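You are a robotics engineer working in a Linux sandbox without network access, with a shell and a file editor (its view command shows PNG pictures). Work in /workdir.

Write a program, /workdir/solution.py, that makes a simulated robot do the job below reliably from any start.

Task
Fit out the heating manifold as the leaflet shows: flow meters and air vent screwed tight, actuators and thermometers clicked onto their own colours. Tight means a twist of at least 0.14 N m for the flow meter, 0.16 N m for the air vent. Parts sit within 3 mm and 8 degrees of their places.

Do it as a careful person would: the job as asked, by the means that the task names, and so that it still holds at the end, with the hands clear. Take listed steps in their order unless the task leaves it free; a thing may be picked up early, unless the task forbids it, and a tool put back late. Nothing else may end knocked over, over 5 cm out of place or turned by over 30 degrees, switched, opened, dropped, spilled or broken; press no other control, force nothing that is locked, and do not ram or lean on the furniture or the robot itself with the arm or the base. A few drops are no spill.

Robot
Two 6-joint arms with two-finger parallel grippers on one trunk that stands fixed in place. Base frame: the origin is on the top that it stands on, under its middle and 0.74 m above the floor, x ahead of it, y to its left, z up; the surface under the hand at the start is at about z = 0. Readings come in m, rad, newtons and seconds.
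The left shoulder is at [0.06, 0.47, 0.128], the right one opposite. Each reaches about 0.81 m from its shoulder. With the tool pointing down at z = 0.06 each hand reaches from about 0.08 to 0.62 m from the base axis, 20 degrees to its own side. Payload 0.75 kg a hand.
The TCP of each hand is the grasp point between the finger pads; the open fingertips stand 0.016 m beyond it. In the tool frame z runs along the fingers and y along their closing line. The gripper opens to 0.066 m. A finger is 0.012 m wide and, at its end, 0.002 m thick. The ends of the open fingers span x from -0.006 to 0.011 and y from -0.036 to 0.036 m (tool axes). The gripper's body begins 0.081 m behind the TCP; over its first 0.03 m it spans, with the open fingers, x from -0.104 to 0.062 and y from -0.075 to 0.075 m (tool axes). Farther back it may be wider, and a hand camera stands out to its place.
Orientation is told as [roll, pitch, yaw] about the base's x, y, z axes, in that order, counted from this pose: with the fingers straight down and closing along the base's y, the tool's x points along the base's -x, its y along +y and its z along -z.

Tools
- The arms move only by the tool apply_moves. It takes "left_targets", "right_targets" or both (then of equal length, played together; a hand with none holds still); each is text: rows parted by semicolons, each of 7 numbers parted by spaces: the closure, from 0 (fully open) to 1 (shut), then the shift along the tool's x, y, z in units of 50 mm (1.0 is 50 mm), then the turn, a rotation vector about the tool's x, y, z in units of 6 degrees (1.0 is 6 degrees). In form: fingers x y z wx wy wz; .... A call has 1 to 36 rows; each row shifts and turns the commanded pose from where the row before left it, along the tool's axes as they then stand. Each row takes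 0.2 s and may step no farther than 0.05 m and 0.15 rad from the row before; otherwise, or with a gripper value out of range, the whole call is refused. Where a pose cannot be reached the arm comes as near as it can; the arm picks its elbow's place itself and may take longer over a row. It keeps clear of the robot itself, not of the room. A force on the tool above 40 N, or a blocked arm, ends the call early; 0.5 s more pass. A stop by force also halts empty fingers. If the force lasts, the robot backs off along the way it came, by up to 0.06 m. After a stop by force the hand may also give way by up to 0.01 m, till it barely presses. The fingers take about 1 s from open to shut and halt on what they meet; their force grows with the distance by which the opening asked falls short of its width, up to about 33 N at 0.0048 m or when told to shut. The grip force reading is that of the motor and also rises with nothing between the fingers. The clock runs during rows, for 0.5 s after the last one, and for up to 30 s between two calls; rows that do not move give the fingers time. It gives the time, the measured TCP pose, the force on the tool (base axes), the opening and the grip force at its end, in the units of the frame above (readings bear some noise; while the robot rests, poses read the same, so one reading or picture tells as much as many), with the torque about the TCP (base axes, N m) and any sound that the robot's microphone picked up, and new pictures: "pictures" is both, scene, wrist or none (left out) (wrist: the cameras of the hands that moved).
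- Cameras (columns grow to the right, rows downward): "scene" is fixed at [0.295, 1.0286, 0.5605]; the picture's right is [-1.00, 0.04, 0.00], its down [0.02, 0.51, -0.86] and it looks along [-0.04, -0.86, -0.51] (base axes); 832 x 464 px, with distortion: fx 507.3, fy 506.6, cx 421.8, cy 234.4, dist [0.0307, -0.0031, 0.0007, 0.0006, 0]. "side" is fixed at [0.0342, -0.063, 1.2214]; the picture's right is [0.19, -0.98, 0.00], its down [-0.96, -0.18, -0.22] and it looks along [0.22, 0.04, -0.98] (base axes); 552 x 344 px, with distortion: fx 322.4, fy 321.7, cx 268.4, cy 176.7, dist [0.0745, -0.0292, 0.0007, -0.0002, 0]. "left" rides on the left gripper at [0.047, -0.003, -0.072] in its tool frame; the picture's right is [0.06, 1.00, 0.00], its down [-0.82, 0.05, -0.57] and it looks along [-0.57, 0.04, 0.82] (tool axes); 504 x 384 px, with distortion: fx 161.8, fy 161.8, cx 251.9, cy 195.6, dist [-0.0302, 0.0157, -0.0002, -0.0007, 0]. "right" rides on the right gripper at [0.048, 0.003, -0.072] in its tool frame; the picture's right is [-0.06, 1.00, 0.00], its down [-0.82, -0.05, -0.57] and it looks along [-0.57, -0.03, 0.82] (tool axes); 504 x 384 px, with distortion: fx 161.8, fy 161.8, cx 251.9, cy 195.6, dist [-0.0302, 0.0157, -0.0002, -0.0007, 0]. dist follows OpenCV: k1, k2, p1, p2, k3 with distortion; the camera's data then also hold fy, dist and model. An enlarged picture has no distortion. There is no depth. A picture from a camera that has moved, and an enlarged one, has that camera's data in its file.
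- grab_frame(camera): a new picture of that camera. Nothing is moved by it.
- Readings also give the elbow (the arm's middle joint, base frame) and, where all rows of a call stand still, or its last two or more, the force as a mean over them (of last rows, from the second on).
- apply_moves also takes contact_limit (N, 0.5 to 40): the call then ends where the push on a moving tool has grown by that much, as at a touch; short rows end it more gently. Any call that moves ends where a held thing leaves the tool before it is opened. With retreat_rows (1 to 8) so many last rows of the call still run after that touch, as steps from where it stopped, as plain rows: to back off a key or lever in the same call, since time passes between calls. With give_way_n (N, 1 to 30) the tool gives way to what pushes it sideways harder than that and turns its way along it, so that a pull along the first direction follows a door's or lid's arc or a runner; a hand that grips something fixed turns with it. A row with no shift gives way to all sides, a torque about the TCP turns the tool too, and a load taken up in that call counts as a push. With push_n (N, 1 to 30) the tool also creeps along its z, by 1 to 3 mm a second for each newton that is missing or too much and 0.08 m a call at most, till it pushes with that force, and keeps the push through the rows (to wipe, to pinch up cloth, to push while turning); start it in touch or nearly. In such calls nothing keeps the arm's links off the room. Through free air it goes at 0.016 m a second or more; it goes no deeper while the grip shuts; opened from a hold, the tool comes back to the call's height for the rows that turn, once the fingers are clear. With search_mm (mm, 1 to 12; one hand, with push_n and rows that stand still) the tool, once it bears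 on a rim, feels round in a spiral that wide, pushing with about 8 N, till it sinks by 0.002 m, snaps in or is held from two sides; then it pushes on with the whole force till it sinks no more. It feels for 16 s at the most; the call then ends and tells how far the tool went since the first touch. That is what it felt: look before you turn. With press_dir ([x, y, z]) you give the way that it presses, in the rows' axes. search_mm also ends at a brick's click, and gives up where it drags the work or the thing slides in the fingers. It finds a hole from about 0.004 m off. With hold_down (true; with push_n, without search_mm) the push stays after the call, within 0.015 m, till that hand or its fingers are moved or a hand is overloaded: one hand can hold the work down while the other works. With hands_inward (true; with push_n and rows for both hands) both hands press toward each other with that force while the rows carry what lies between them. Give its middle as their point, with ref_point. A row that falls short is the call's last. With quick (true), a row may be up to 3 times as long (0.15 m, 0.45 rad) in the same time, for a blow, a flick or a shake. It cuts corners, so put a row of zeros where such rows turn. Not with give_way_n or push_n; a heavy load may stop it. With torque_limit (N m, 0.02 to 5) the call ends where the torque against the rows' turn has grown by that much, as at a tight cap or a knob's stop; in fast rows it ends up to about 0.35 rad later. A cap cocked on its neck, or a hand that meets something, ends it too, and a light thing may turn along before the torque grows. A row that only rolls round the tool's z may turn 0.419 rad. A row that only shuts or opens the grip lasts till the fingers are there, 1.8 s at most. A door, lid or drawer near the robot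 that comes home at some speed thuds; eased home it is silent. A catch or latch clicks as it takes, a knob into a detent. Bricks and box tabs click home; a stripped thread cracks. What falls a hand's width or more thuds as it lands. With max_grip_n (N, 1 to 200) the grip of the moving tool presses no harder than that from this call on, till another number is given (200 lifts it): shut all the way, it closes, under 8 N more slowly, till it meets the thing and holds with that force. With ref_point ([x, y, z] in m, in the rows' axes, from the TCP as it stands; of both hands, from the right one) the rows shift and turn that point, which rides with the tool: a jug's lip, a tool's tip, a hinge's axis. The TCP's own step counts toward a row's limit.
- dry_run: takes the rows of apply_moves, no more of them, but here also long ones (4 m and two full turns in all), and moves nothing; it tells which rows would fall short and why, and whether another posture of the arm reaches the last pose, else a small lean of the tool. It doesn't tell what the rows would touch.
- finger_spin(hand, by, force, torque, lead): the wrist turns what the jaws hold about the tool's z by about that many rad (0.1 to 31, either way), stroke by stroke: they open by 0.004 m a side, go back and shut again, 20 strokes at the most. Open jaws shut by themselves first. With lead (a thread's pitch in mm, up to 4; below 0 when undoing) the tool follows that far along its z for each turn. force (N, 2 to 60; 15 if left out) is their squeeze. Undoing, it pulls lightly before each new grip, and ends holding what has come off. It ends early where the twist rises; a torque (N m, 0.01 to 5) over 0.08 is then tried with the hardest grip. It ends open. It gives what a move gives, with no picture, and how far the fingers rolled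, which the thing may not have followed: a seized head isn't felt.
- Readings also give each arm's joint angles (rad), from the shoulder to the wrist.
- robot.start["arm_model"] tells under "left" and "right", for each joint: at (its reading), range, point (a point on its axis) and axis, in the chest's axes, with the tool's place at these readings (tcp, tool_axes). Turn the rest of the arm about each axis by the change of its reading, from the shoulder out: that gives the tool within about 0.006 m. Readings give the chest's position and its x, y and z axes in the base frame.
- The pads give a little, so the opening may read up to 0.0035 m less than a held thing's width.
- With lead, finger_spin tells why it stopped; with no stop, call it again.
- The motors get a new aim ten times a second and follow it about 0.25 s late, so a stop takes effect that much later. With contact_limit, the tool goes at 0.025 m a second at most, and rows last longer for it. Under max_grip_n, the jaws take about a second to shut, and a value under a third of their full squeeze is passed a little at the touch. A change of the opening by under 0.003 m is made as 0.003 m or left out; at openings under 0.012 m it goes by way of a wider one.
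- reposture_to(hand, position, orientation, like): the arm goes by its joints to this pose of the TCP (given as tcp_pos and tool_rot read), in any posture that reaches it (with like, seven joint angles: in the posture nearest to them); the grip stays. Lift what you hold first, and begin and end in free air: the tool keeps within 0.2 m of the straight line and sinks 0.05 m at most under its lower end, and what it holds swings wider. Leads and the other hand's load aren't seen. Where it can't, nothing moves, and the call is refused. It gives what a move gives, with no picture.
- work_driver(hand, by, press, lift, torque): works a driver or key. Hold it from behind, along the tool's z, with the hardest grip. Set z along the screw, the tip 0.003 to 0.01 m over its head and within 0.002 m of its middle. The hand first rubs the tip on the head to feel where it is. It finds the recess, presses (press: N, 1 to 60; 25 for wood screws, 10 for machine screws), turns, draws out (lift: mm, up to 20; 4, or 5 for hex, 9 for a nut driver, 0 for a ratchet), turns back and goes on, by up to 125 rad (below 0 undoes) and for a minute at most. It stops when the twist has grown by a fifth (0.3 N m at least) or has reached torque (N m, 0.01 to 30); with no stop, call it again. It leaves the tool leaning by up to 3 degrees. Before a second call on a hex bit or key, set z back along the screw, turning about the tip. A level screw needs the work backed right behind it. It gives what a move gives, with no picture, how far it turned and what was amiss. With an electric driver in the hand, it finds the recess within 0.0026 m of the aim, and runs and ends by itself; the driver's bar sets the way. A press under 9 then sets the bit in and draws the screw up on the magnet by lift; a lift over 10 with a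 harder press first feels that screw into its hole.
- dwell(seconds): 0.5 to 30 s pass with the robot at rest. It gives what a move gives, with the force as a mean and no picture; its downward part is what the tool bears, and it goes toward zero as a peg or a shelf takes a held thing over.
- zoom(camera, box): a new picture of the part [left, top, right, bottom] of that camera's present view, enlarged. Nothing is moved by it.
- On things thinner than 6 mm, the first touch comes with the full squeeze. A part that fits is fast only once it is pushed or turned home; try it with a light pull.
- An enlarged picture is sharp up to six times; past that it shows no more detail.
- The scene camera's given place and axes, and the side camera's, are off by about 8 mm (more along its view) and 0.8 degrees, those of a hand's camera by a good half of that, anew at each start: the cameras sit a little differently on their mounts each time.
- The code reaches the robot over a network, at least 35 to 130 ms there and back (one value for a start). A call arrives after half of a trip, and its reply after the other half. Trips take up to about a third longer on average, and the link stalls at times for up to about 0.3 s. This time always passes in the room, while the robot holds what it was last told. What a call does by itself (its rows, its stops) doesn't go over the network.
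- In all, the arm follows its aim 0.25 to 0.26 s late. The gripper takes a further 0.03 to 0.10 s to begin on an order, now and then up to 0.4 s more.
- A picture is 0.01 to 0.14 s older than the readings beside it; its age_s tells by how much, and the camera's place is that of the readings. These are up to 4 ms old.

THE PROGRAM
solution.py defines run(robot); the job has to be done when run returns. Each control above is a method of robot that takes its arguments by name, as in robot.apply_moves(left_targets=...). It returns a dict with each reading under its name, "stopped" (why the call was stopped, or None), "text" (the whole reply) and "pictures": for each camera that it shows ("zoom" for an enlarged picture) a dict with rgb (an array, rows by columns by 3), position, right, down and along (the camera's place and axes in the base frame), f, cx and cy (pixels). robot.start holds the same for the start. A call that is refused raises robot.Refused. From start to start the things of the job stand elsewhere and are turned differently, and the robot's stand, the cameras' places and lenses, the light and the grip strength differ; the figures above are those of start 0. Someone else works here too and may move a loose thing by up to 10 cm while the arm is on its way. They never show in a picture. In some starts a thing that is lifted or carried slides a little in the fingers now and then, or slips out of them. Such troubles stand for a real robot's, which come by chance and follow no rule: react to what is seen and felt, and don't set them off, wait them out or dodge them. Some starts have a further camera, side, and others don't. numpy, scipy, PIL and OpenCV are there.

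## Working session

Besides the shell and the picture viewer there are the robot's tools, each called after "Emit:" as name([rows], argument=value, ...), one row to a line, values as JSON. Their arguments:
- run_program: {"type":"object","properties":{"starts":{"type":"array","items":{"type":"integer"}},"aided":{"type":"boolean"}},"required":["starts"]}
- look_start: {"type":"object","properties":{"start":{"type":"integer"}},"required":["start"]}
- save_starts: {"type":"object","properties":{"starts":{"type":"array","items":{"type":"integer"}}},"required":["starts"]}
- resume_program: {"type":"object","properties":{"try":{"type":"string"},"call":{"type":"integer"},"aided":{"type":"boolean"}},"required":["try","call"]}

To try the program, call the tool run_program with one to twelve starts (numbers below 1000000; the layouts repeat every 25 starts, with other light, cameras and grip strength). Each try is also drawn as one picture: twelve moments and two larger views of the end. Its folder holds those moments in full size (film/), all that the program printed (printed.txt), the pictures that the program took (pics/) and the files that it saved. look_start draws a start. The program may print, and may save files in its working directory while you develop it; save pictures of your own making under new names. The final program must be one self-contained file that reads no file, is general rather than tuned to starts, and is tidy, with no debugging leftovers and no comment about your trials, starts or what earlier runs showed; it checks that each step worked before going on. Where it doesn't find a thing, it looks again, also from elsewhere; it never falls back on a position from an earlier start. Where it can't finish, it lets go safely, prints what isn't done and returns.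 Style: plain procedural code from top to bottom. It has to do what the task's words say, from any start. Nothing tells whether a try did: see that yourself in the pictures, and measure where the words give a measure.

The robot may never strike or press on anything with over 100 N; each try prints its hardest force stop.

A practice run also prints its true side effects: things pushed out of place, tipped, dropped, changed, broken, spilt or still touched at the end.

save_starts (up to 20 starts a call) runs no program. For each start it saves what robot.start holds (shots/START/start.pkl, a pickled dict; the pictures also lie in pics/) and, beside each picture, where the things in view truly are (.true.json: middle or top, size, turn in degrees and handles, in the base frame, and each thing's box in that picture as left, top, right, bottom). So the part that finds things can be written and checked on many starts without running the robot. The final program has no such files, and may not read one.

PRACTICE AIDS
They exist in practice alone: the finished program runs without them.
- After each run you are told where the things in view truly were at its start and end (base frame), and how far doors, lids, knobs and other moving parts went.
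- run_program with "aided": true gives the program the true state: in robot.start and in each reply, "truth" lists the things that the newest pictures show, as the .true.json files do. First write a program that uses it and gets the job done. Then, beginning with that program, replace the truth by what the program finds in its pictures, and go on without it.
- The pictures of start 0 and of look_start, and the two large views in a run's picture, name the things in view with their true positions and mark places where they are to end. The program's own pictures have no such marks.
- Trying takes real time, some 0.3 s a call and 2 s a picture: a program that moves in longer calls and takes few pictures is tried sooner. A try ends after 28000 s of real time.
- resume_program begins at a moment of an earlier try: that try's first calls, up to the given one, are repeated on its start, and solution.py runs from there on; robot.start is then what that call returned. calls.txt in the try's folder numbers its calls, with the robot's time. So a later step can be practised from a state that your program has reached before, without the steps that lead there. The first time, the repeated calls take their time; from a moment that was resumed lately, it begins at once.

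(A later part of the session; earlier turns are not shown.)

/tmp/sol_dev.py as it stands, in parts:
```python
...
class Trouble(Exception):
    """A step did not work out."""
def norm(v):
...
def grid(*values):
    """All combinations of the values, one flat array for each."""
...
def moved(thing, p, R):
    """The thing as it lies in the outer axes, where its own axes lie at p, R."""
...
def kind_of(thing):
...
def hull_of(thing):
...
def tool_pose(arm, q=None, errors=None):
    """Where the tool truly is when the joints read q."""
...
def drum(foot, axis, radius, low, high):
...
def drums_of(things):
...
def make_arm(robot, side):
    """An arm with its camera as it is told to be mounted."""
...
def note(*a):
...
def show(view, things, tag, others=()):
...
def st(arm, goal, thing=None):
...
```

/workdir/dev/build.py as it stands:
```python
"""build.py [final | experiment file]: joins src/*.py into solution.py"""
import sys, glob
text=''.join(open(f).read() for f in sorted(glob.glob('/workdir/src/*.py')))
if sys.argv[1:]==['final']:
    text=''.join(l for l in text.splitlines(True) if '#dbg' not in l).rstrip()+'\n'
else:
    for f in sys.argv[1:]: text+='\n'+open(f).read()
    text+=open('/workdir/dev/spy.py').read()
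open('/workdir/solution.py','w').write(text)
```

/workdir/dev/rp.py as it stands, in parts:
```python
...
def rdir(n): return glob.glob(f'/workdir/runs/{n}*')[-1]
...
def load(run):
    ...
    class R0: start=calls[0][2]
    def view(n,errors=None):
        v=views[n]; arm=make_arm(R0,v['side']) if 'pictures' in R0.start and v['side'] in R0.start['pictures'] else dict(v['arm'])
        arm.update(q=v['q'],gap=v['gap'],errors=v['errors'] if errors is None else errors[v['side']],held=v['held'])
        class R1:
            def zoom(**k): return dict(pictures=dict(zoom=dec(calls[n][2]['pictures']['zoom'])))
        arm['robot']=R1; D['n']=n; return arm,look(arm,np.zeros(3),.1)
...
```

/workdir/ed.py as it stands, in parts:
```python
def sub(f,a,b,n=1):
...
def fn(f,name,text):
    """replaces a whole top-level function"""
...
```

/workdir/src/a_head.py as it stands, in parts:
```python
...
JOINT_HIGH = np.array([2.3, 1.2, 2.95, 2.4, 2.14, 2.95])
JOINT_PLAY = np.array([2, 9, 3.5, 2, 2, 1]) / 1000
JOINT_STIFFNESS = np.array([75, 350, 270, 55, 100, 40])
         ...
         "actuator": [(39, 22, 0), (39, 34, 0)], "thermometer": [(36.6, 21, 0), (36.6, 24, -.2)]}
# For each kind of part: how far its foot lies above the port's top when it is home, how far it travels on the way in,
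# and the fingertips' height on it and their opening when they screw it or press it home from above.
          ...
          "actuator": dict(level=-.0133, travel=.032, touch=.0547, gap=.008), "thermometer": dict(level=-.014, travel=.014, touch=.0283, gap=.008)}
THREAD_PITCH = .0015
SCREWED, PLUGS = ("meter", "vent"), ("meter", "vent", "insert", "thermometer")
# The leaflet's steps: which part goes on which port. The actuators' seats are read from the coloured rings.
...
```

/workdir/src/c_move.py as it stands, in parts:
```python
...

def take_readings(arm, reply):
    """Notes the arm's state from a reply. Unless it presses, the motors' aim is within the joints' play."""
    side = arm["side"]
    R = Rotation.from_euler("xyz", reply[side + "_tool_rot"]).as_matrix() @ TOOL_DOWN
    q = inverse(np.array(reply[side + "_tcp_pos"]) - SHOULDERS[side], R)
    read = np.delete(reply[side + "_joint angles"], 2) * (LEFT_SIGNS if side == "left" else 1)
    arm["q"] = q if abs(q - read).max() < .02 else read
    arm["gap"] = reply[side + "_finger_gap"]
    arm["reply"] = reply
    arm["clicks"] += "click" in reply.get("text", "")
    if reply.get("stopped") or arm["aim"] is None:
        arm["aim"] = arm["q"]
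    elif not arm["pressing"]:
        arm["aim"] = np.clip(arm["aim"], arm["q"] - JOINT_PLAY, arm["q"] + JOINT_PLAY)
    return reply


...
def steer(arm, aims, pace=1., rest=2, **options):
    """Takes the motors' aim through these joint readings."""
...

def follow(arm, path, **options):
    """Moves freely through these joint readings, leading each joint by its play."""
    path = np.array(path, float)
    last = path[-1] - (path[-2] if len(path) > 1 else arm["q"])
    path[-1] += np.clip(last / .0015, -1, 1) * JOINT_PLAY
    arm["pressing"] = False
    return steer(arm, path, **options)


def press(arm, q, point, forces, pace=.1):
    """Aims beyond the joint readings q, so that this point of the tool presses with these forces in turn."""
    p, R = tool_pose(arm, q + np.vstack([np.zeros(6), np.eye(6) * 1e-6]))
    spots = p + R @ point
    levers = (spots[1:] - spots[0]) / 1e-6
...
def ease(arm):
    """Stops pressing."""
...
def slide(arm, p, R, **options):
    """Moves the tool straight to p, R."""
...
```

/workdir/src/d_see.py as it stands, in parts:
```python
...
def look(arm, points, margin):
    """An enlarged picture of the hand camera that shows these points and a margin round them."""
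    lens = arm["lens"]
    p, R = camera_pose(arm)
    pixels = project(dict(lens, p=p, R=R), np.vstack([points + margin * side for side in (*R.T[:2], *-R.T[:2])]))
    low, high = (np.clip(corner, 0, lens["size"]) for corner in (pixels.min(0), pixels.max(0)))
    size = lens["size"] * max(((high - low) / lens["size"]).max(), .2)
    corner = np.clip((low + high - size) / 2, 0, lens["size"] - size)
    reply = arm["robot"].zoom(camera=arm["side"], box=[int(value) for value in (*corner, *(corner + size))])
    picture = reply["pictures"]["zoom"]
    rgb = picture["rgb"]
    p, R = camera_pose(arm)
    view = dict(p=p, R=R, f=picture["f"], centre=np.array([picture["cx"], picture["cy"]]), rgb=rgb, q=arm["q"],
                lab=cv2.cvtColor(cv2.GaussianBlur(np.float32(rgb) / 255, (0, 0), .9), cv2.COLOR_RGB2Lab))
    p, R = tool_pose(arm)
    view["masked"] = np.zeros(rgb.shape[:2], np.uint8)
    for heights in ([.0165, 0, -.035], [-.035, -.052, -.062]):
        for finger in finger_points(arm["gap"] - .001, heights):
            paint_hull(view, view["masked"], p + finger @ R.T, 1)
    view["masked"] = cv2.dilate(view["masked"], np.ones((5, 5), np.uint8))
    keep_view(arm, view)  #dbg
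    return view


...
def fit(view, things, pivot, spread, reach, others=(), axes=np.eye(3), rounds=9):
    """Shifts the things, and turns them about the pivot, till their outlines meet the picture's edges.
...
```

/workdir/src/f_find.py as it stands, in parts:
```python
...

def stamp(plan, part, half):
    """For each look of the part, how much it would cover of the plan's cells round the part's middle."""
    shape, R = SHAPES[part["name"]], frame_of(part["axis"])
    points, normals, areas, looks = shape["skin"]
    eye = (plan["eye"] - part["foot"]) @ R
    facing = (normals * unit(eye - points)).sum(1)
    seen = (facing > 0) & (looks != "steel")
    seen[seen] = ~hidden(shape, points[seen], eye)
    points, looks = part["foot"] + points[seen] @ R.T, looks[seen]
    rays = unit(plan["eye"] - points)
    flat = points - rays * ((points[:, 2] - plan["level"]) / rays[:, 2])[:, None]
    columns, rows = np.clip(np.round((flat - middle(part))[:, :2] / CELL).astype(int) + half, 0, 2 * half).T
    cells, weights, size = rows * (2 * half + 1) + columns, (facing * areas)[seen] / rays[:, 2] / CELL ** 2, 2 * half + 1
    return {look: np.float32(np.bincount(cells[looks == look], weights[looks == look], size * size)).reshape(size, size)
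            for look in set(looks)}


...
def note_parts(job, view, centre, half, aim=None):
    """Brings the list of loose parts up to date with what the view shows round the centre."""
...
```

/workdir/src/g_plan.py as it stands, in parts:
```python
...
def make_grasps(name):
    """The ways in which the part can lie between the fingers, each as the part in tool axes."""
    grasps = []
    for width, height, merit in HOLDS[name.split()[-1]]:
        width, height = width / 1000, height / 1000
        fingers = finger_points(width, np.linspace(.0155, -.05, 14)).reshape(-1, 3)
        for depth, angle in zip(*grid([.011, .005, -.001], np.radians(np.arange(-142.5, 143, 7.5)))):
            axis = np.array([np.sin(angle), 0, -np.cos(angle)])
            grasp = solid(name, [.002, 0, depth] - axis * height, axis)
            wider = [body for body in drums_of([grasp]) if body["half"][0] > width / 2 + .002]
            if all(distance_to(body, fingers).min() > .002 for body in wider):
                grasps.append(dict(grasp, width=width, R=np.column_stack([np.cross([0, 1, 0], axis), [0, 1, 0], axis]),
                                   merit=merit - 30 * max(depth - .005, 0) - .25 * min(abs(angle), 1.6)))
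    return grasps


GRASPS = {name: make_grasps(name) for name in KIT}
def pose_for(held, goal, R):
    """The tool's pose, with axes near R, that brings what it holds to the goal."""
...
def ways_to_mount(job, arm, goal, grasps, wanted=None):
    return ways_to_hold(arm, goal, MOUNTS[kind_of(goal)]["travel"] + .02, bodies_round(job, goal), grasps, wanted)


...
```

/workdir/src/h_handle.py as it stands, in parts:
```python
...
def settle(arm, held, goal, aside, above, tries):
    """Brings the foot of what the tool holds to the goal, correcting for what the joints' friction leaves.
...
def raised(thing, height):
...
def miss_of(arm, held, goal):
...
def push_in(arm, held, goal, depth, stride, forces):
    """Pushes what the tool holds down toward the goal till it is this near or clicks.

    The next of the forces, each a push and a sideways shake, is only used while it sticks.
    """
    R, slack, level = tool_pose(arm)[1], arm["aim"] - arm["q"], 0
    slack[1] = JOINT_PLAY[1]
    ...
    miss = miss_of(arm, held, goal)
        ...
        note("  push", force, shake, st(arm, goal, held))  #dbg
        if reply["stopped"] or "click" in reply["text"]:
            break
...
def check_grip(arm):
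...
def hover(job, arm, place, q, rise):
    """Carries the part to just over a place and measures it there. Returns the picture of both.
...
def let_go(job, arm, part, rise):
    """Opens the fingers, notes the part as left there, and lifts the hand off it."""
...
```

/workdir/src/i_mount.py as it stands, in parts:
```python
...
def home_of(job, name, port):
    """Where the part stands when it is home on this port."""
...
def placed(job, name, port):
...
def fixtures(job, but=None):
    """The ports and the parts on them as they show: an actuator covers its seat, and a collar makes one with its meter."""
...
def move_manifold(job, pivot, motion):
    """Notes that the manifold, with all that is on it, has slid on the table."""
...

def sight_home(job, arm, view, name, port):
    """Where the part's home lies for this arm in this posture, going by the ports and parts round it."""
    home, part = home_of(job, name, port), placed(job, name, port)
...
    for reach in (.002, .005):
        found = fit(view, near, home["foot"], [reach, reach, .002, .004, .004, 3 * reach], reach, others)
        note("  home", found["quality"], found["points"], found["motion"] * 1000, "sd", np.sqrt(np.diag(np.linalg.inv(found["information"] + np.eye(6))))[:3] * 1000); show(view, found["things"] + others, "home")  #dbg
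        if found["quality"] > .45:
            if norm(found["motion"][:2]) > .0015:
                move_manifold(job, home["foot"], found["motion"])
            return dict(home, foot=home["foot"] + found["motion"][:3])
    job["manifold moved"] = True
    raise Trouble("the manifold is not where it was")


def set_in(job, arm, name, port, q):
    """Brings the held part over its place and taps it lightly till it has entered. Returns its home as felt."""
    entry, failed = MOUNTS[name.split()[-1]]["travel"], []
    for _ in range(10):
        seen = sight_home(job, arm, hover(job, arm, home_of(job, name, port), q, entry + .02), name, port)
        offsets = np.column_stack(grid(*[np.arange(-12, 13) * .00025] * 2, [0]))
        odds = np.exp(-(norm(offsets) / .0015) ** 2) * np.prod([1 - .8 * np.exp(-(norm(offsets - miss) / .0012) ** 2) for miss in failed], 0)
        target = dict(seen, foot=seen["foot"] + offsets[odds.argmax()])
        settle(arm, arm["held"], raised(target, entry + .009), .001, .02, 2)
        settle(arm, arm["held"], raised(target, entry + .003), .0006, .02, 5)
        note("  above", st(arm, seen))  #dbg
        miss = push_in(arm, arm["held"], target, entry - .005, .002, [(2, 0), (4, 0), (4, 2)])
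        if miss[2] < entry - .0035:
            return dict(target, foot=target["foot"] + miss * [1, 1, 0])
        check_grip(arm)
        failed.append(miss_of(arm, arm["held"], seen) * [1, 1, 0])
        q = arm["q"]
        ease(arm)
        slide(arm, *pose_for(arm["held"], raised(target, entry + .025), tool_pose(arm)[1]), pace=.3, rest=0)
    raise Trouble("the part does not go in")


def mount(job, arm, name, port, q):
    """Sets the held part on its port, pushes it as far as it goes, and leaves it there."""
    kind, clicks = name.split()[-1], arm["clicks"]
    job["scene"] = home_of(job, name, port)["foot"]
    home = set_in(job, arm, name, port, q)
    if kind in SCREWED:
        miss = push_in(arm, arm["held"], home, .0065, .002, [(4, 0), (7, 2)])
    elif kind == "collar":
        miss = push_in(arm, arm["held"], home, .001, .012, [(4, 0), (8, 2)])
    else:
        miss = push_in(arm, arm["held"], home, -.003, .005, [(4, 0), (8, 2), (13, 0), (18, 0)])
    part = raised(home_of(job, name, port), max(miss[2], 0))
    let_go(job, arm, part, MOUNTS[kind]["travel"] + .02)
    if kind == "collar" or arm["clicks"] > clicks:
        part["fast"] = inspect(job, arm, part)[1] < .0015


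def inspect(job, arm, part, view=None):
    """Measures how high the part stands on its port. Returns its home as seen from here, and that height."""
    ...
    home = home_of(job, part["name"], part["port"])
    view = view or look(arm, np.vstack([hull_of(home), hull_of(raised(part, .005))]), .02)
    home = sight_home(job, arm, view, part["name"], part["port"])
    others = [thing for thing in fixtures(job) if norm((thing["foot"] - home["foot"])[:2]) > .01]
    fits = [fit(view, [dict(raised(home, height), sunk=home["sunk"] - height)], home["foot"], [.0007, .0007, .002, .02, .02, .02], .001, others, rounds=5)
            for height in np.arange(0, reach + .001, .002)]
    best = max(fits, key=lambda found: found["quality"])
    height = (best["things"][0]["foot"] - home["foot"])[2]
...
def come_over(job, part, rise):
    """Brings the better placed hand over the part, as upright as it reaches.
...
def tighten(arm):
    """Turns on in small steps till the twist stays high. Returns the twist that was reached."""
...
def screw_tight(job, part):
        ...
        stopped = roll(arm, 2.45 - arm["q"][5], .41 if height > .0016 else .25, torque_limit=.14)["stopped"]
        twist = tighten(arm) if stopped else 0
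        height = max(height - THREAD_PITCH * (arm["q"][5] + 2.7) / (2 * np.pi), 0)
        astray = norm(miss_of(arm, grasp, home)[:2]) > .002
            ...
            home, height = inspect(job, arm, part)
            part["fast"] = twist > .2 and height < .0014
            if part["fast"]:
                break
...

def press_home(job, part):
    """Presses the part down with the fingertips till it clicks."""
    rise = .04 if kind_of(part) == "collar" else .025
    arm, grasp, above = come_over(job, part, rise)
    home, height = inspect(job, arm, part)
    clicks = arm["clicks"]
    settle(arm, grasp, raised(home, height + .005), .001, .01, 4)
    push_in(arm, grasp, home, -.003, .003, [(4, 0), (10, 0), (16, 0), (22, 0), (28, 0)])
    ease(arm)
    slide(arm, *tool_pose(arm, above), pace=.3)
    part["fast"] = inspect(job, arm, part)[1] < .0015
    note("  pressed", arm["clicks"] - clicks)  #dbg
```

```bash
cd /workdir && python3 - <<'E'
from ed import *
sub('a_head.py','JOINT_PLAY = np.array([2, 9, 3.5, 2, 2, 1])','JOINT_PLAY = np.array([2.5, 12.5, 5.5, 1.5, 2, 1])')
fn('c_move.py','follow','''
def follow(arm, path, **options):
    """Moves freely through these joint readings, leading each joint by its play."""
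    start = arm["q"]
    legs = np.diff([start, *path], axis=0)
    leads = np.clip(legs / .0015, -1, 1) * JOINT_PLAY
    arm["pressing"] = False
    reply = steer(arm, path + leads, **options)
    if not reply["stopped"]:
        dragged = ((arm["q"] - start) * np.sign(legs[-1]) > .002) | (abs(legs[-1]) > .03)
        arm["aim"] = np.where(dragged, arm["q"] + leads[-1], arm["aim"])
    return reply
''')
sub('c_move.py','''    arm["clicks"] += "click" in reply.get("text", "")
''','''    arm["clicks"] += clicked(reply)
''')
sub('c_move.py','def take_readings(','''def clicked(reply):
    return any(line.startswith("heard") and ("snap" in line or "click" in line) for line in reply.get("text", "").splitlines())


def take_readings(''')
sub('d_see.py','''    picture = reply["pictures"]["zoom"]
''','''    arm["clicks"] += clicked(reply)
    picture = reply["pictures"]["zoom"]
''')
sub('h_handle.py','''"click" in reply["text"]''','clicked(reply)')
t=open('src/a_head.py').read()
i=t.index('# For each kind of part: how far'); j=t.index('THREAD_PITCH')
t=t[:i]+'''# For each kind of part: the level of its foot over the port's top when it is home; how far above home it is clear of its
# place, meets it, and has surely entered; and the fingertips' height on it and their opening when they work it from above.
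MOUNTS = {"meter": dict(level=-.0125, clear=.0125, meets=.0125, entered=.009, touch=.0165, gap=.033),
          "collar": dict(level=.0146, clear=.0422, meets=.0422, entered=.037, touch=.0131, gap=.019),
          "vent": dict(level=-.0125, clear=.0125, meets=.0125, entered=.009, touch=.032, gap=.041),
          "insert": dict(level=-.0133, clear=.0133, meets=.0133, entered=.0108, touch=.026, gap=.008),
          "actuator": dict(level=-.0116, clear=.03, meets=.0116, entered=.0075, touch=.0547, gap=.008),
          "thermometer": dict(level=-.0131, clear=.0131, meets=.0131, entered=.0095, touch=.0283, gap=.008)}
'''+t[j:]
t=t.replace('SCREWED, PLUGS = ("meter", "vent"), ("meter", "vent", "insert", "thermometer")','SCREWED, CLICKED, PLUGS = ("meter", "vent"), ("actuator", "thermometer"), ("meter", "vent", "insert", "thermometer")')
open('src/a_head.py','w').write(t)
for f in ('g_plan.py','i_mount.py'): sub(f,'["travel"]','["clear"]',0)
sub('g_plan.py','''            wider = [body for body in drums_of([grasp]) if body["half"][0] > width / 2 + .002]
''','''            wider = [body for body in drums_of([grasp]) if body["half"][0] > width / 2 + .002]
            if name == "valve insert":
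                wider.append(drum(grasp["foot"], axis, .014, -.003, .01))
''')
sub('f_find.py','''def stamp(plan, part, half):''','''def looks_of(shape, R):
    """How the points of the skin look in these axes. Steel mirrors the table unless it faces upward."""
    _, normals, _, looks = shape["skin"]
    return np.where((looks == "steel") & (normals @ R[2] > .4), "grey", looks)


def stamp(plan, part, half):''')
sub('f_find.py','''    points, normals, areas, looks = shape["skin"]
''','''    (points, normals, areas, _), looks = shape["skin"], looks_of(shape, R)
''',0)
fn('i_mount.py','sight_home','''
def sight_home(job, arm, view, name, port):
    """Where the part's home lies for this arm in this posture, going by the ports and parts round it."""
    home, part = home_of(job, name, port), placed(job, name, port)
    near = [thing for thing in fixtures(job, part) if norm((thing["foot"] - home["foot"])[:2]) < .13]
    others = [moved(arm["held"], *tool_pose(arm))] if arm["held"] else [part] if part and name != "collar" else []
    for reach in (.002, .005):
        found = fit(view, near, home["foot"], [reach, reach, .0001, .002, .002, 3 * reach], reach, others)
        note("  home", found["quality"], found["points"], found["motion"] * 1000, "sd", np.sqrt(np.diag(np.linalg.inv(found["information"] + np.eye(6))))[:3] * 1000); show(view, found["things"] + others, "home")  #dbg
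        if found["points"] < 40:
            return home
        if found["quality"] > .42:
            if norm(found["motion"][:2]) > .002:
                move_manifold(job, home["foot"], found["motion"])
            return dict(home, foot=home["foot"] + found["motion"][:3] * [1, 1, 0])
    job["manifold moved"] = True
    raise Trouble("the manifold is not where it was")
''')
fn('i_mount.py','set_in','''
def set_in(job, arm, name, port, q):
    """Brings the held part over its place and taps it lightly till it has entered. Returns its home as felt."""
    mounting, failed = MOUNTS[name.split()[-1]], []
    for _ in range(8):
        seen = sight_home(job, arm, hover(job, arm, home_of(job, name, port), q, mounting["clear"] + .02), name, port)
        offsets = np.column_stack(grid(*[np.arange(-12, 13) * .00025] * 2, [0]))
        odds = np.exp(-(norm(offsets) / .0015) ** 2) * np.prod([1 - .8 * np.exp(-(norm(offsets - miss) / .0012) ** 2) for miss in failed], 0)
        target = dict(seen, foot=seen["foot"] + offsets[odds.argmax()])
        settle(arm, arm["held"], raised(target, mounting["meets"] + .009), .001, .02, 2)
        settle(arm, arm["held"], raised(target, mounting["meets"] + .003), .0007, .02, 5)
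        note("  above", st(arm, seen))  #dbg
        miss = push_in(arm, arm["held"], target, mounting["entered"] - .001, .002, [(2, 0), (4, 0), (4, 2)])
        if mounting["entered"] < miss[2] < mounting["meets"] - .001:
            miss = push_in(arm, arm["held"], target, mounting["entered"], .002, [(6, 3)])
        check_grip(arm)
        if miss[2] < mounting["entered"]:
            return dict(target, foot=target["foot"] + miss * [1, 1, 0])
        failed.append(miss_of(arm, arm["held"], seen) * [1, 1, 0])
        q = arm["q"]
        ease(arm)
        slide(arm, *pose_for(arm["held"], raised(target, mounting["clear"] + .02), tool_pose(arm)[1]), pace=.3, rest=0)
    raise Trouble("the part does not go in")
''')
fn('i_mount.py','mount','''
def mount(job, arm, name, port, q):
    """Sets the held part on its port, pushes it as far as it goes, and leaves it there."""
    kind, clicks = name.split()[-1], arm["clicks"]
    job["scene"] = home_of(job, name, port)["foot"]
    home = set_in(job, arm, name, port, q)
    if kind in SCREWED:
        miss = push_in(arm, arm["held"], home, .0065, .002, [(4, 0), (7, 2)])
    elif kind == "collar":
        miss = push_in(arm, arm["held"], home, .0015, .012, [(4, 0), (8, 2)])
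    elif arm["clicks"] == clicks:
        miss = push_in(arm, arm["held"], home, -.003, .004, [(8, 2), (15, 0), (22, 0)])
    part = raised(home_of(job, name, port), max(miss_of(arm, arm["held"], home)[2], 0))
    part["locked"] = kind in CLICKED and arm["clicks"] > clicks
    let_go(job, arm, part, MOUNTS[kind]["clear"] + .02)
    if kind not in SCREWED:
        inspect(job, arm, part)
''')
sub('i_mount.py','miss = push_in(arm, arm["held"], home,','push_in(arm, arm["held"], home,',0)
sub('i_mount.py','''hull_of(raised(part, .005))]), .02)''','''hull_of(raised(part, .005))]), .03)''')
sub('i_mount.py','[.0007, .0007, .002, .02, .02, .02]','[.001, .001, .002, .02, .02, .02]')
sub('i_mount.py','''sunk=home["sunk"] - height)
    return home, height''','''sunk=home["sunk"] - height)
    part["fast"] = height < (.0025 if kind_of(part) in CLICKED else .0014) and (part.get("locked") or kind_of(part) not in SCREWED + CLICKED)
    return home, height''')
sub('i_mount.py','''        twist = tighten(arm) if stopped else 0
''','''        part["locked"] = bool(stopped) and tighten(arm) > .2
''')
sub('i_mount.py','''            part["fast"] = twist > .2 and height < .0014
''','')
fn('i_mount.py','press_home','''
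def press_home(job, part):
    """Presses the part down with the fingertips, harder and harder, till it clicks or sinks no more."""
    arm, grasp, above = come_over(job, part, .04 if kind_of(part) == "collar" else .025)
    home, height = inspect(job, arm, part)
    clicks = arm["clicks"]
    settle(arm, grasp, raised(home, height + .005), .001, .01, 4)
    push_in(arm, grasp, home, -.003, .003, [(6, 0), (14, 0), (22, 0), (28, 0), (33, 0)])
    ease(arm)
    slide(arm, *tool_pose(arm, above), pace=.3)
    part["presses"] = part.get("presses", 0) + 1
    part["locked"] = part.get("locked") or arm["clicks"] > clicks or part["presses"] > 2
    inspect(job, arm, part)
''')
E
python3 dev/build.py; cat > /tmp/k.py <<'E'
for n in ('valve insert',): print([(round(g['foot'][2]*1000),round(np.degrees(np.arctan2(g['axis'][0],-g['axis'][2])))) for g in GRASPS[n]])
calls,views,view=load('027'); job=pickle.load(open(rdir('027')+'/job_2.pkl','rb'))
for n in (5,7,9,11,14):
    arm,v=view(n); j=dict(job,parts=list(job['parts'])); note_parts(j,v,np.array([.32,-.45,0]),.06)
E
./rx /tmp/k.py; grep found /tmp/rp/out.txt
```

```text
[(11, -90), (14, -82), (16, -75), (19, -68), (21, -60), (23, -53), (25, -45), (27, -38), (28, -30), (29, -23), (30, -15), (31, -7), (31, 0), (31, 7), (30, 15), (29, 23), (28, 30), (27, 38), (25, 45), (23, 53), (21, 60), (19, 68), (16, 75), (8, -82), (5, -105), (8, -98), (11, -90), (14, -82), (17, -75), (20, -68), (22, -60), (25, -53), (27, -45), (29, -38), (31, -30), (32, -23), (33, -15), (34, -7), (34, 0), (34, 7), (33, 15), (32, 23), (31, 30), (29, 38), (27, 45), (25, 53), (22, 60), (20, 68), (17, 75), (14, 82), (11, 90), (2, -98), (5, -90), (8, -82), (11, -75), (14, -68), (16, -60), (28, 0), (28, 7), (21, 45), (19, 53), (16, 60), (14, 68), (11, 75), (8, 82),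 (-1, -90), (2, -82), (5, -75), (8, -68)]Traceback (most recent call last):
  File "<string>", line 5, in <module>
    exec(compile(open(sys.argv[0]).read(),sys.argv[0],'exec'))
    ~~~~^^^^^^^^^^^^^^^^^^^^^^^^^^^^^^^^^^^^^^^^^^^^^^^^^^^^^^
  File "/tmp/k.py", line 4, in <module>
    arm,v=view(n); j=dict(job,parts=list(job['parts'])); note_parts(j,v,np.array([.32,-.45,0]),.06)
          ~~~~^^^
  File "<string>", line 19, in view
KeyError: 'arm'
```

```bash
cd /workdir && python3 - <<'E'
t=open('dev/rp.py').read()
t=t.replace("""make_arm(R0,v['side']) if 'pictures' in R0.start and v['side'] in R0.start['pictures'] else dict(v['arm'])""","""make_arm(R0,v['side']) if 'pictures' in R0.start and v['side'] in R0.start['pictures'] else dict(pickle.load(open(glob.glob(run+'/job_*.pkl')[0],'rb'))['arms'][v['side']=='right'])""")
open('dev/rp.py','w').write(t)
E
sed -i '1d' /tmp/k.py; ./rx /tmp/k.py; grep found /tmp/rp/out.txt; ls -la runs/027_start5 | head -20; du -sh runs; df -h /workdir | tail -1
```

```text
[5] found valve insert 0.821 [ 0.74 66.    0.31  0.    0.78] [ 318.95 -452.74    9.78] [0.11 0.98 0.18]
[7] found valve insert 0.618 [ 0.61 62.    0.21  0.    0.75] [ 318.39 -453.78    9.5 ] [0.14 0.96 0.24]
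[9] found valve insert 0.895 [ 0.79 64.    0.36  0.    0.51] [ 318.59 -452.65    9.75] [0.13 0.97 0.2 ]
[11] found valve insert 0.712 [ 0.64 62.    0.31  0.    0.62] [ 317.76 -452.48    9.69] [0.16 0.97 0.19]
[14] found valve insert 0.875 [ 0.77 60.    0.38  0.    0.46] [ 318.43 -452.59    9.62] [0.12 0.97 0.19]
total 16248
drwxr-xr-x  5 agent agent     4096 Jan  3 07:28 .
drwxr-xr-x 35 agent agent     4096 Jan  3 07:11 ..
-rw-r--r--  1 agent agent 14397542 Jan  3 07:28 calls.pkl
-rw-r--r--  1 agent agent    13741 Jan  1  1970 calls.txt
drwxr-xr-x  2 agent agent     4096 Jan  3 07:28 dbg
drwxr-xr-x  2 agent agent     4096 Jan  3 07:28 film
-rw-r--r--  1 agent agent  1581901 Jan  1  1970 film.png
-rw-r--r--  1 agent agent    18338 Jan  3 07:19 job_0.pkl
-rw-r--r--  1 agent agent    18100 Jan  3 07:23 job_126.pkl
-rw-r--r--  1 agent agent    18130 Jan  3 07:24 job_141.pkl
-rw-r--r--  1 agent agent    17988 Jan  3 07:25 job_169.pkl
-rw-r--r--  1 agent agent    17939 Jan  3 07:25 job_171.pkl
-rw-r--r--  1 agent agent    18019 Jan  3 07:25 job_178.pkl
-rw-r--r--  1 agent agent    17970 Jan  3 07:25 job_180.pkl
-rw-r--r--  1 agent agent    18019 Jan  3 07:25 job_187.pkl
-rw-r--r--  1 agent agent    17970 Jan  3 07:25 job_189.pkl
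-rw-r--r--  1 agent agent    18019 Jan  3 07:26 job_196.pkl
-rw-r--r--  1 agent agent    17970 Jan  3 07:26 job_198.pkl
-rw-r--r--  1 agent agent    18012 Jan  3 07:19 job_2.pkl
875M	runs
/dev/vda        252G  2.5G   79G   3% /
```

```bash
cd /workdir && python3 dev/build.py
```

```text
(no output)
```

Emit:
run_program(starts=[0,1,3])

```text
start 0: the program ran to its end; ended at 1643 s after 876 calls; force stops 0; side effects: none; picture: runs/028_start0/film.png
truly, at the start (base frame, m): locking collar middle [0.122, 0.311, 0.007], turned -149.0 degrees; locking collar middle [0.475, 0.118, 0.007], turned -172.0 degrees; locking collar middle [0.494, 0.55, 0.007], turned -152.0 degrees; locking collar middle [0.22, 0.45, 0.007], turned 14.0 degrees; valve insert middle [0.135, -0.265, 0.016], turned 3.0 degrees; valve insert middle [0.497, -0.056, 0.016], turned -119.0 degrees; valve insert middle [0.194, -0.067, 0.016], turned -173.0 degrees; valve insert middle [0.432, -0.18, 0.016], turned -145.0 degrees; yellow actuator middle [0.113, -0.005, 0.02], turned 128.0 degrees; blue actuator middle [0.478, -0.117, 0.02], turned 9.0 degrees; green actuator middle [0.358, -0.339, 0.02], turned 65.0 degrees; orange actuator middle [0.567, -0.249, 0.02], turned -172.0 degrees; flow meter middle [0.589, 0.471, 0.011], turned 133.0 degrees; flow meter middle [0.517, 0.45, 0.011], turned -41.0 degrees; flow meter middle [0.453, 0.344, 0.011], turned -109.0 degrees; flow meter middle [0.453, 0.397, 0.011], turned 38.0 degrees
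truly, at the end (base frame, m): locking collar middle [0.379, 0.02, 0.113], turned 38.0 degrees; locking collar middle [0.379, 0.13, 0.113], turned 169.0 degrees; locking collar middle [0.379, 0.075, 0.113], turned -145.0 degrees; locking collar middle [0.379, 0.185, 0.113], turned -119.0 degrees; valve insert middle [0.269, 0.075, 0.095], turned -10.0 degrees; valve insert middle [0.268, 0.13, 0.095], turned -121.0 degrees; valve insert middle [0.269, 0.185, 0.095], turned -161.0 degrees; valve insert middle [0.269, 0.02, 0.095], turned -112.0 degrees; yellow actuator middle [0.268, 0.075, 0.108], turned -123.0 degrees; blue actuator middle [0.268, 0.185, 0.108], turned 62.0 degrees; green actuator middle [0.268, 0.13, 0.108], turned -105.0 degrees; orange actuator middle [0.269, 0.02, 0.108], turned -92.0 degrees; flow meter middle [0.378, 0.185, 0.114], turned 20.0 degrees; flow meter middle [0.378, 0.075, 0.114], turned -104.0 degrees; flow meter middle [0.378, 0.13, 0.114], turned -127.0 degrees; flow meter middle [0.379, 0.02, 0.114], turned -154.0 degrees
The manifold is fitted out.

start 1: the program ran to its end; ended at 1619 s after 889 calls; force stops 0; side effects: none; picture: runs/028_start1/film.png
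truly, at the start (base frame, m): locking collar middle [0.113, -0.011, 0.007], turned -47.0 degrees; locking collar middle [0.248, 0.38, 0.007], turned -59.0 degrees; locking collar middle [0.561, 0.086, 0.007], turned 111.0 degrees; locking collar middle [0.441, 0.152, 0.007], turned -56.0 degrees; valve insert middle [0.422, -0.602, 0.016], turned 123.0 degrees; valve insert middle [0.217, -0.495, 0.016], turned -175.0 degrees; valve insert middle [0.286, -0.297, 0.016], turned -100.0 degrees; valve insert middle [0.453, -0.252, 0.016], turned -148.0 degrees; yellow actuator middle [0.396, -0.401, 0.02], turned 170.0 degrees; blue actuator middle [0.167, -0.266, 0.02], turned 19.0 degrees; green actuator middle [0.257, -0.648, 0.02], turned -115.0 degrees; orange actuator middle [0.492, -0.417, 0.02], turned 144.0 degrees; flow meter middle [0.485, 0.336, 0.011], turned 106.0 degrees; flow meter middle [0.175, 0.16, 0.011], turned -128.0 degrees; flow meter middle [0.147, 0.256, 0.011], turned -151.0 degrees; flow meter middle [0.477, 0.052, 0.011], turned -36.0 degrees
truly, at the end (base frame, m): locking collar middle [0.38, -0.017, 0.113], turned -170.0 degrees; locking collar middle [0.378, -0.181, 0.113], turned -129.0 degrees; locking collar middle [0.379, -0.071, 0.113], turned 99.0 degrees; locking collar middle [0.379, -0.127, 0.113], turned -60.0 degrees; valve insert middle [0.27, -0.07, 0.095], turned -160.0 degrees; valve insert middle [0.269, -0.18, 0.095], turned -11.0 degrees; valve insert middle [0.269, -0.126, 0.095], turned -126.0 degrees; yellow actuator middle [0.269, -0.125, 0.108], turned -80.0 degrees; blue actuator middle [0.27, -0.015, 0.108], turned 153.0 degrees; green actuator middle [0.269, -0.07, 0.108], turned -75.0 degrees; orange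 actuator middle [0.268, -0.18, 0.108], turned -91.0 degrees; flow meter middle [0.38, -0.017, 0.114], turned 50.0 degrees; flow meter middle [0.379, -0.072, 0.114], turned 154.0 degrees; flow meter middle [0.379, -0.127, 0.114], turned -20.0 degrees; flow meter middle [0.378, -0.182, 0.114], turned -4.0 degrees; air vent middle [0.378, -0.24, 0.113], turned -50.0 degrees
The manifold is fitted out.

start 3: the program ran to its end; ended at 1478 s after 783 calls; force stops 1, the hardest at 40 N; side effects: none; picture: runs/028_start3/film.png
truly, at the start (base frame, m): locking collar middle [0.397, 0.201, 0.007], turned -55.0 degrees; locking collar middle [0.481, 0.036, 0.007], turned -73.0 degrees; locking collar middle [0.396, -0.106, 0.007], turned -178.0 degrees; locking collar middle [0.411, 0.016, 0.007], turned -96.0 degrees; valve insert middle [0.412, -0.383, 0.016], turned 90.0 degrees; valve insert middle [0.38, -0.609, 0.016], turned 136.0 degrees; valve insert middle [0.498, -0.577, 0.016], turned -125.0 degrees; valve insert middle [0.369, -0.4, 0.016], turned -118.0 degrees; yellow actuator middle [0.316, -0.49, 0.02], turned -32.0 degrees; blue actuator middle [0.237, -0.696, 0.02], turned -93.0 degrees; green actuator middle [0.406, -0.323, 0.02], turned -82.0 degrees; orange actuator middle [0.123, -0.32, 0.02], turned -5.0 degrees; flow meter middle [0.147, 0.281, 0.011], turned -5.0 degrees; flow meter middle [0.222, 0.357, 0.011], turned 141.0 degrees; flow meter middle [0.373, 0.358, 0.011], turned 39.0 degrees; flow meter middle [0.045, -0.091, 0.011], turned -62.0 degrees
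truly, at the end (base frame, m): locking collar middle [0.329, -0.232, 0.113], turned -5.0 degrees; locking collar middle [0.329, -0.177, 0.113], turned -15.0 degrees; locking collar middle [0.33, -0.067, 0.113], turned -71.0 degrees; locking collar middle [0.33, -0.121, 0.113], turned 70.0 degrees; valve insert middle [0.22, -0.175, 0.096], turned 72.0 degrees; valve insert middle [0.22, -0.066, 0.095], turned -132.0 degrees; valve insert middle [0.219, -0.23, 0.095], turned -58.0 degrees; valve insert middle [0.22, -0.12, 0.096], turned -55.0 degrees; yellow actuator middle [0.219, -0.176, 0.108], turned -91.0 degrees; blue actuator middle [0.22, -0.066, 0.108], turned -90.0 degrees; green actuator middle [0.22, -0.121, 0.108], turned -75.0 degrees; orange actuator middle [0.123, -0.325, 0.02], turned -82.0 degrees; flow meter middle [0.329, -0.176, 0.114], turned 115.0 degrees; flow meter middle [0.329, -0.231, 0.114], turned -98.0 degrees; flow meter middle [0.33, -0.066, 0.114], turned 163.0 degrees; flow meter middle [0.33, -0.121, 0.114], turned -51.0 degrees
Stopped: the orange actuator could not be fitted: it does not sit fast.
Not done: orange actuator, red thermometer, blue thermometer.
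```

```bash
cd /workdir; cat > sm <<'E'
#!/usr/bin/env python3
# summary of runs: one token per action, mishaps spelled out
import sys,glob,re
for pat in sys.argv[1:]:
  for d in sorted(glob.glob('/workdir/runs/'+pat+'*')):
    L=open(d+'/out.txt').read().splitlines(); out=[]; last=None; cur=''
    steps=[l for l in L if '=====' in l]
    taps=sum(' above ' in l for l in L); stag=sum('staging' in l for l in L); press=sum('push 6 0' in l for l in L)
    tw=[np for np in (re.findall(r'[-\d.]+',l.split('twists')[1]) for l in L if 'twists' in l)]
    print(d.split('/')[-1], 'prep',steps[0].split(' t ')[1].split()[0] if steps else None,'acts',len(steps),'taps',taps,'staging',stag,'twists',' '.join(t[-1] for t in tw),'|',L[-1][:50])
    for l in steps:
        m=re.match(r'(\[\d+\]) ===== (.*) t ([\d.]+) (.+)',l)
        if m: print('    ',m[1],m[2],':',m[4][:110])
    for l in L:
        if '   >' in l and 'torque grew' not in l and 'heard: snap' not in l: print('    ',re.sub(r'; the commanded.*| +>|apply_moves \{\}','',l)[:130])
E
chmod +x sm; ./sm 028
```

```text
028_start0 prep 211.300 acts 35 taps 26 staging 2 twists 0.32 0.27 0.27 0.32 0.33 | [876] real s 1828.231 cpu 111.184
     [330] collar 1 : the manifold is not where it was
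     [475] valve insert 4 : the part has moved
     [762] yellow actuator 6 : the part has moved
028_start1 prep 186.500 acts 39 taps 21 staging 4 twists 0.28 0.27 0.26 0.35 0.28 | [889] real s 1722.812 cpu 117.849
     [484] air vent 8 : the air vent is not seen on its port
     [628] valve insert 7 : the part has shifted too far in the fingers
     [643] valve insert 7 : the part is not seen where it was
028_start3 prep 219.600 acts 41 taps 18 staging 4 twists 0.34 0.31 0.39 0.35 0.39 | [783] real s 1376.859 cpu 116.727
     [586] valve insert 7 : the part has moved
     [711] orange actuator 7 : the part is not in the fingers as it should be
     [722] orange actuator 7 : the part is not in the fingers as it should be
     [733] orange actuator 7 : the part is not in the fingers as it should be
     [744] orange actuator 7 : the part is not in the fingers as it should be
     [755] orange actuator 7 : the part is not in the fingers as it should be
     [766] orange actuator 7 : the part is not in the fingers as it should be
     [777] orange actuator 7 : the part is not in the fingers as it should be
     [622]  stopped in row 3 (right hand): the force on the tool passed its limit at 40 N (the readings are from after the stop)
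     [707]  right hand out of reach, approached as far as the arm can: row 2 (row 2: the arm would meet the robot's body; short by 0.00
     [708]  right hand out of reach, approached as far as the arm can: row 1 (row 1: the arm would meet the robot's body; short by 0.01
     [709]  right hand out of reach, approached as far as the arm can: row 1 (row 1: the arm would meet the robot's body; short by 0.01
     [710]  right hand out of reach, approached as far as the arm can: row 1 (row 1: the arm would meet the robot's body; short by 0.01
     [719]  right hand out of reach, approached as far as the arm can: row 1 (row 1: the arm would meet the robot's body; short by 0.01
     [720]  right hand out of reach, approached as far as the arm can: row 1 (row 1: the arm would meet the robot's body; short by 0.01
     [721]  right hand out of reach, approached as far as the arm can: row 1 (row 1: the arm would meet the robot's body; short by 0.00
     [729]  right hand out of reach, approached as far as the arm can: row 3 (row 3: the arm would meet the robot's body; short by 0.01
     [730]  right hand out of reach, approached as far as the arm can: row 1 (row 1: the arm would meet the robot's body; short by 0.01
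     [731]  right hand out of reach, approached as far as the arm can: row 1 (row 1: the arm would meet the robot's body; short by 0.01
     [732]  right hand out of reach, approached as far as the arm can: row 1 (row 1: the arm would meet the robot's body; short by 0.01
     [740]  right hand out of reach, approached as far as the arm can: row 3 (row 3: the arm would meet the robot's body; short by 0.01
     [741]  right hand out of reach, approached as far as the arm can: row 1 (row 1: the arm would meet the robot's body; short by 0.01
     [742]  right hand out of reach, approached as far as the arm can: row 1 (row 1: the arm would meet the robot's body; short by 0.01
     [743]  right hand out of reach, approached as far as the arm can: row 1 (row 1: the arm would meet the robot's body; short by 0.01
     [751]  right hand out of reach, approached as far as the arm can: row 3 (row 3: the arm would meet the robot's body; short by 0.00
     [752]  right hand out of reach, approached as far as the arm can: row 1 (row 1: the arm would meet the robot's body; short by 0.01
     [753]  right hand out of reach, approached as far as the arm can: row 1 (row 1: the arm would meet the robot's body; short by 0.01
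     [754]  right hand out of reach, approached as far as the arm can: row 1 (row 1: the arm would meet the robot's body; short by 0.01
     [762]  right hand out of reach, approached as far as the arm can: row 3 (row 3: the arm would meet the robot's body; short by 0.01
     [763]  right hand out of reach, approached as far as the arm can: row 1 (row 1: the arm would meet the robot's body; short by 0.01
     [764]  right hand out of reach, approached as far as the arm can: row 1 (row 1: the arm would meet the robot's body; short by 0.01
     [765]  right hand out of reach, approached as far as the arm can: row 1 (row 1: the arm would meet the robot's body; short by 0.01
     [773]  right hand out of reach, approached as far as the arm can: row 3 (row 3: the arm would meet the robot's body; short by 0.01
     [774]  right hand out of reach, approached as far as the arm can: row 1 (row 1: the arm would meet the robot's body; short by 0.01
     [775]  right hand out of reach, approached as far as the arm can: row 1 (row 1: the arm would meet the robot's body; short by 0.01
     [776]  right hand out of reach, approached as far as the arm can: row 1 (row 1: the arm would meet the robot's body; short by 0.01
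```

View /workdir/runs/028_start0/film.png

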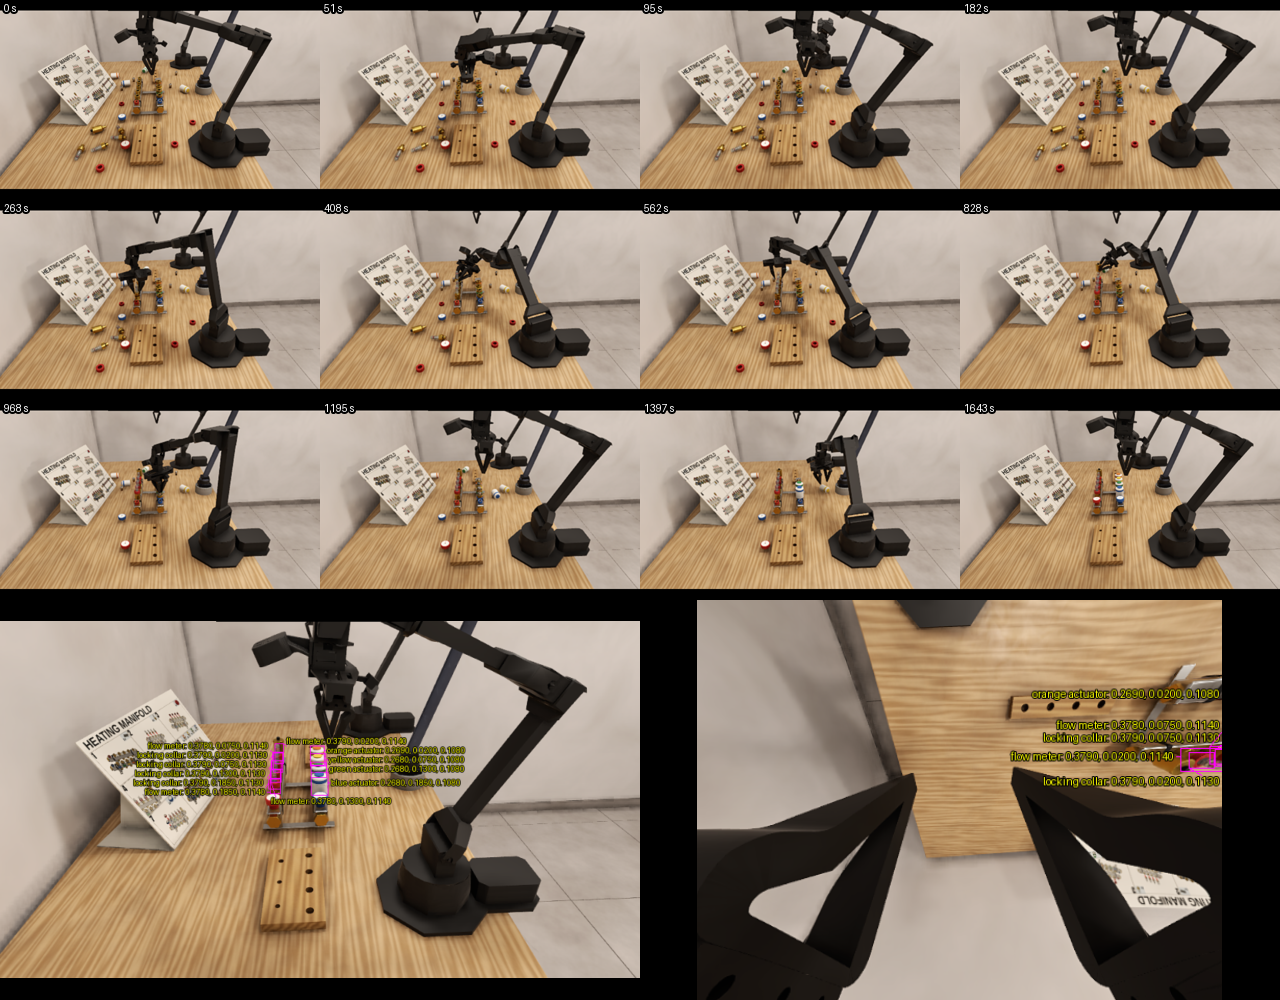

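```bash
cd /workdir && export X="saved|settle|plan"; ./lg 028_start3 610 626 | grep -v again; echo; ./lg 028_start3 704 710 | cut -c1-200| grep -v "again [a-z ]* -"; echo; ./lg 028_start0 326 336; echo; ./lg 028_start0 472 475 | grep -E "valve|->"; ./lg 028_start0 759 762 | grep -E "yellow|->"; ./lg 028_start3 583 586 | grep -E "valve|->"; echo; ./lg 028_start1 470 490
```

```text
[610] push 22 0 0.2,-0.3,1.9 t0.1 Fz34
[614] home 0.570 297 [-1.26 0.33 0.06 2.43 0.11 -11.99]
[614] inspect valve insert 0.645 133 [0.07 0.3 1.5 ] [0.53 -0.51]
[614] ===== valve insert 7 t 1180.200 
[616] home 0.555 236 [-1.41 0.04 0.01 -0.49 -0.94 -9.83]
[616] inspect valve insert 0.737 128 [0.45 0.5 1.35] [0.23 -0.57]
[618] push 6 0 -0.6,-1.3,1.5 t0.3 Fz11
[619] push 6 0 -0.6,-1.2,1.2 t0.2 Fz19
[620] push 14 0 -0.3,-1.3,0.9 t0.1 Fz23
[621] push 22 0 -0.2,-1.2,0.8 t0.1 Fz32
[622] > apply_moves {} stopped in row 3 (right hand): the force on the tool passed its limit at 40 N (the readings are from after the stop)
[622] push 28 0 -0.3,-1.2,0.8 t0.2 Fz38
[625] home 0.587 220 [-1.51 0.35 0.01 -0.86 -0.82 1.07]
[625] inspect valve insert 0.707 123 [0.43 0.59 0.62] [0.19 -0.78]
[625] ===== blue actuator 4 t 1194.000 
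[625] -> 2.866 right [247.92 -696.38 20.21] direct 0.039 [26.04 0. 29.04] -45.000

[704] home 0.781 330 [-1.29 -0.49 0.02 1.25 2.2 -7.01]
[704] inspect yellow actuator 0.698 298 [-0.03 0.16 -0.01] [-0.2 -0.54]
[704] ===== orange actuator 7 t 1349.200 
[704] -> 1.570 right [131.67 -320.36 19.37] direct 0.039 [31.44 0. 28. ] -60.000
[706] again orange actuator 1.319 [0.86 188. 0.84 0.8 0.64] [0.01 0.37 0.68]
[707] > apply_moves {} right hand out of reach, approached as far as the arm can: row 2 (row 2: the arm would meet the robot's body; short by 0.008 m 
[708] > apply_moves {} right hand out of reach, approached as far as the arm can: row 1 (row 1: the arm would meet the robot's body; short by 0.011 m 
[709] > apply_moves {} right hand out of reach, approached as far as the arm can: row 1 (row 1: the arm would meet the robot's body; short by 0.012 m 
[710] > apply_moves {} right hand out of reach, approached as far as the arm can: row 1 (row 1: the arm would meet the robot's body; short by 0.011 m 

[327] gripped 26.300 33.200 [2.39 -0.49 20.89] [0. 0.01 -1. ] [2. 0. 20.5]
[330] held 0.933 153 [-0.57 0.1 -0.43] [-0.84 -0.76 -0. ]
[330] home 0.405 341 [-0.3 0.27 0.02 1.06 0.27 1.26]
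[330] home 0.389 334 [0.02 0.05 -0.01 -0.34 -1.33 -5.46]
[330] ===== collar 1 t 641.500 the manifold is not where it was
[333] push 2 0 -0.2,2.1,51.5 t0.6 Fz3
[334] push 2 0 0.6,0.1,46.2 t0.4 Fz4
[335] push 2 0 0.9,-0.3,41.2 t0.3 Fz4
[336] push 2 0 0.8,-0.2,35.8 t0.3 Fz4

[475] again valve insert 1.105 [0.68 78. 0.86 0. 0.79] [3.46 1.33 -1.22]
[475] ===== valve insert 4 t 907.500 the part has moved
[760] ===== yellow actuator 6 t 1414.600 
[760] -> 2.741 left [160. 120. 19.55] direct 0.039 [26.04 0. 35.04] -45.000
[762] again yellow actuator 1.323 [0.79 276. 0.94 0.92 0.66] [4.15 7.76 1.09]
[762] ===== yellow actuator 6 t 1424.000 the part has moved
[584] inspect valve insert 0.645 136 [0.01 0.4 1.15] [2.59 2.41]
[584] ===== valve insert 7 t 1123.700 
[584] -> 2.422 right [507.54 -573.67 15.51] direct 0.019 [2. 0. 34.] 0.000
[586] again valve insert 1.178 [0.8 80. 0.78 0. 0.75] [5.21 -1.29 -1.69]
[586] ===== valve insert 7 t 1129.500 the part has moved

[470] ===== air vent 8 t 881.200 
[472] home 0.747 85 [-0.63 -0.67 -0. -0.07 0.46 0.46]
[472] inspect air vent 0.740 220 [-0.49 -0.18 3.21] [0.41 0.46]
[476] grip 0.9,0.1,5.8 t0.3 Fz1 30.100 30.500
[477] stroke -1.4,0.7,4.8 t0.3 Fz-4 29.900 2.436 0.020
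[481] grip 0.3,-0.5,2.6 t0.1 Fz-0 29.900 29.700
[482] stroke -1.9,1.1,1.4 t0.3 Fz-0 29.900 2.440 0.020
[484] home 0.000 0 [0. 0. 0. 0. 0. 0.]
[484] inspect air vent 0.399 201 [-0.77 0.92 4.25] [-0.45 -1.3 ]
[484] ===== air vent 8 t 908.100 the air vent is not seen on its port
[487] home 0.577 103 [-1.31 -1.25 0. -0.27 0.27 0.68]
[487] inspect air vent 0.730 117 [-0.23 0.06 -0.26] [-0.36 -0.34]
[489] home 0.328 320 [-0.94 -0.25 0.03 -0.18 0.86 0.5 ]
[489] home 0.588 323 [-1.81 -1.34 -0.02 1.6 -1.84 0.98]
[489] inspect air vent 0.739 173 [-0.51 -0.2 0.25] [0.4 -0.06]
[489] ===== air vent 8 t 915.400 
```

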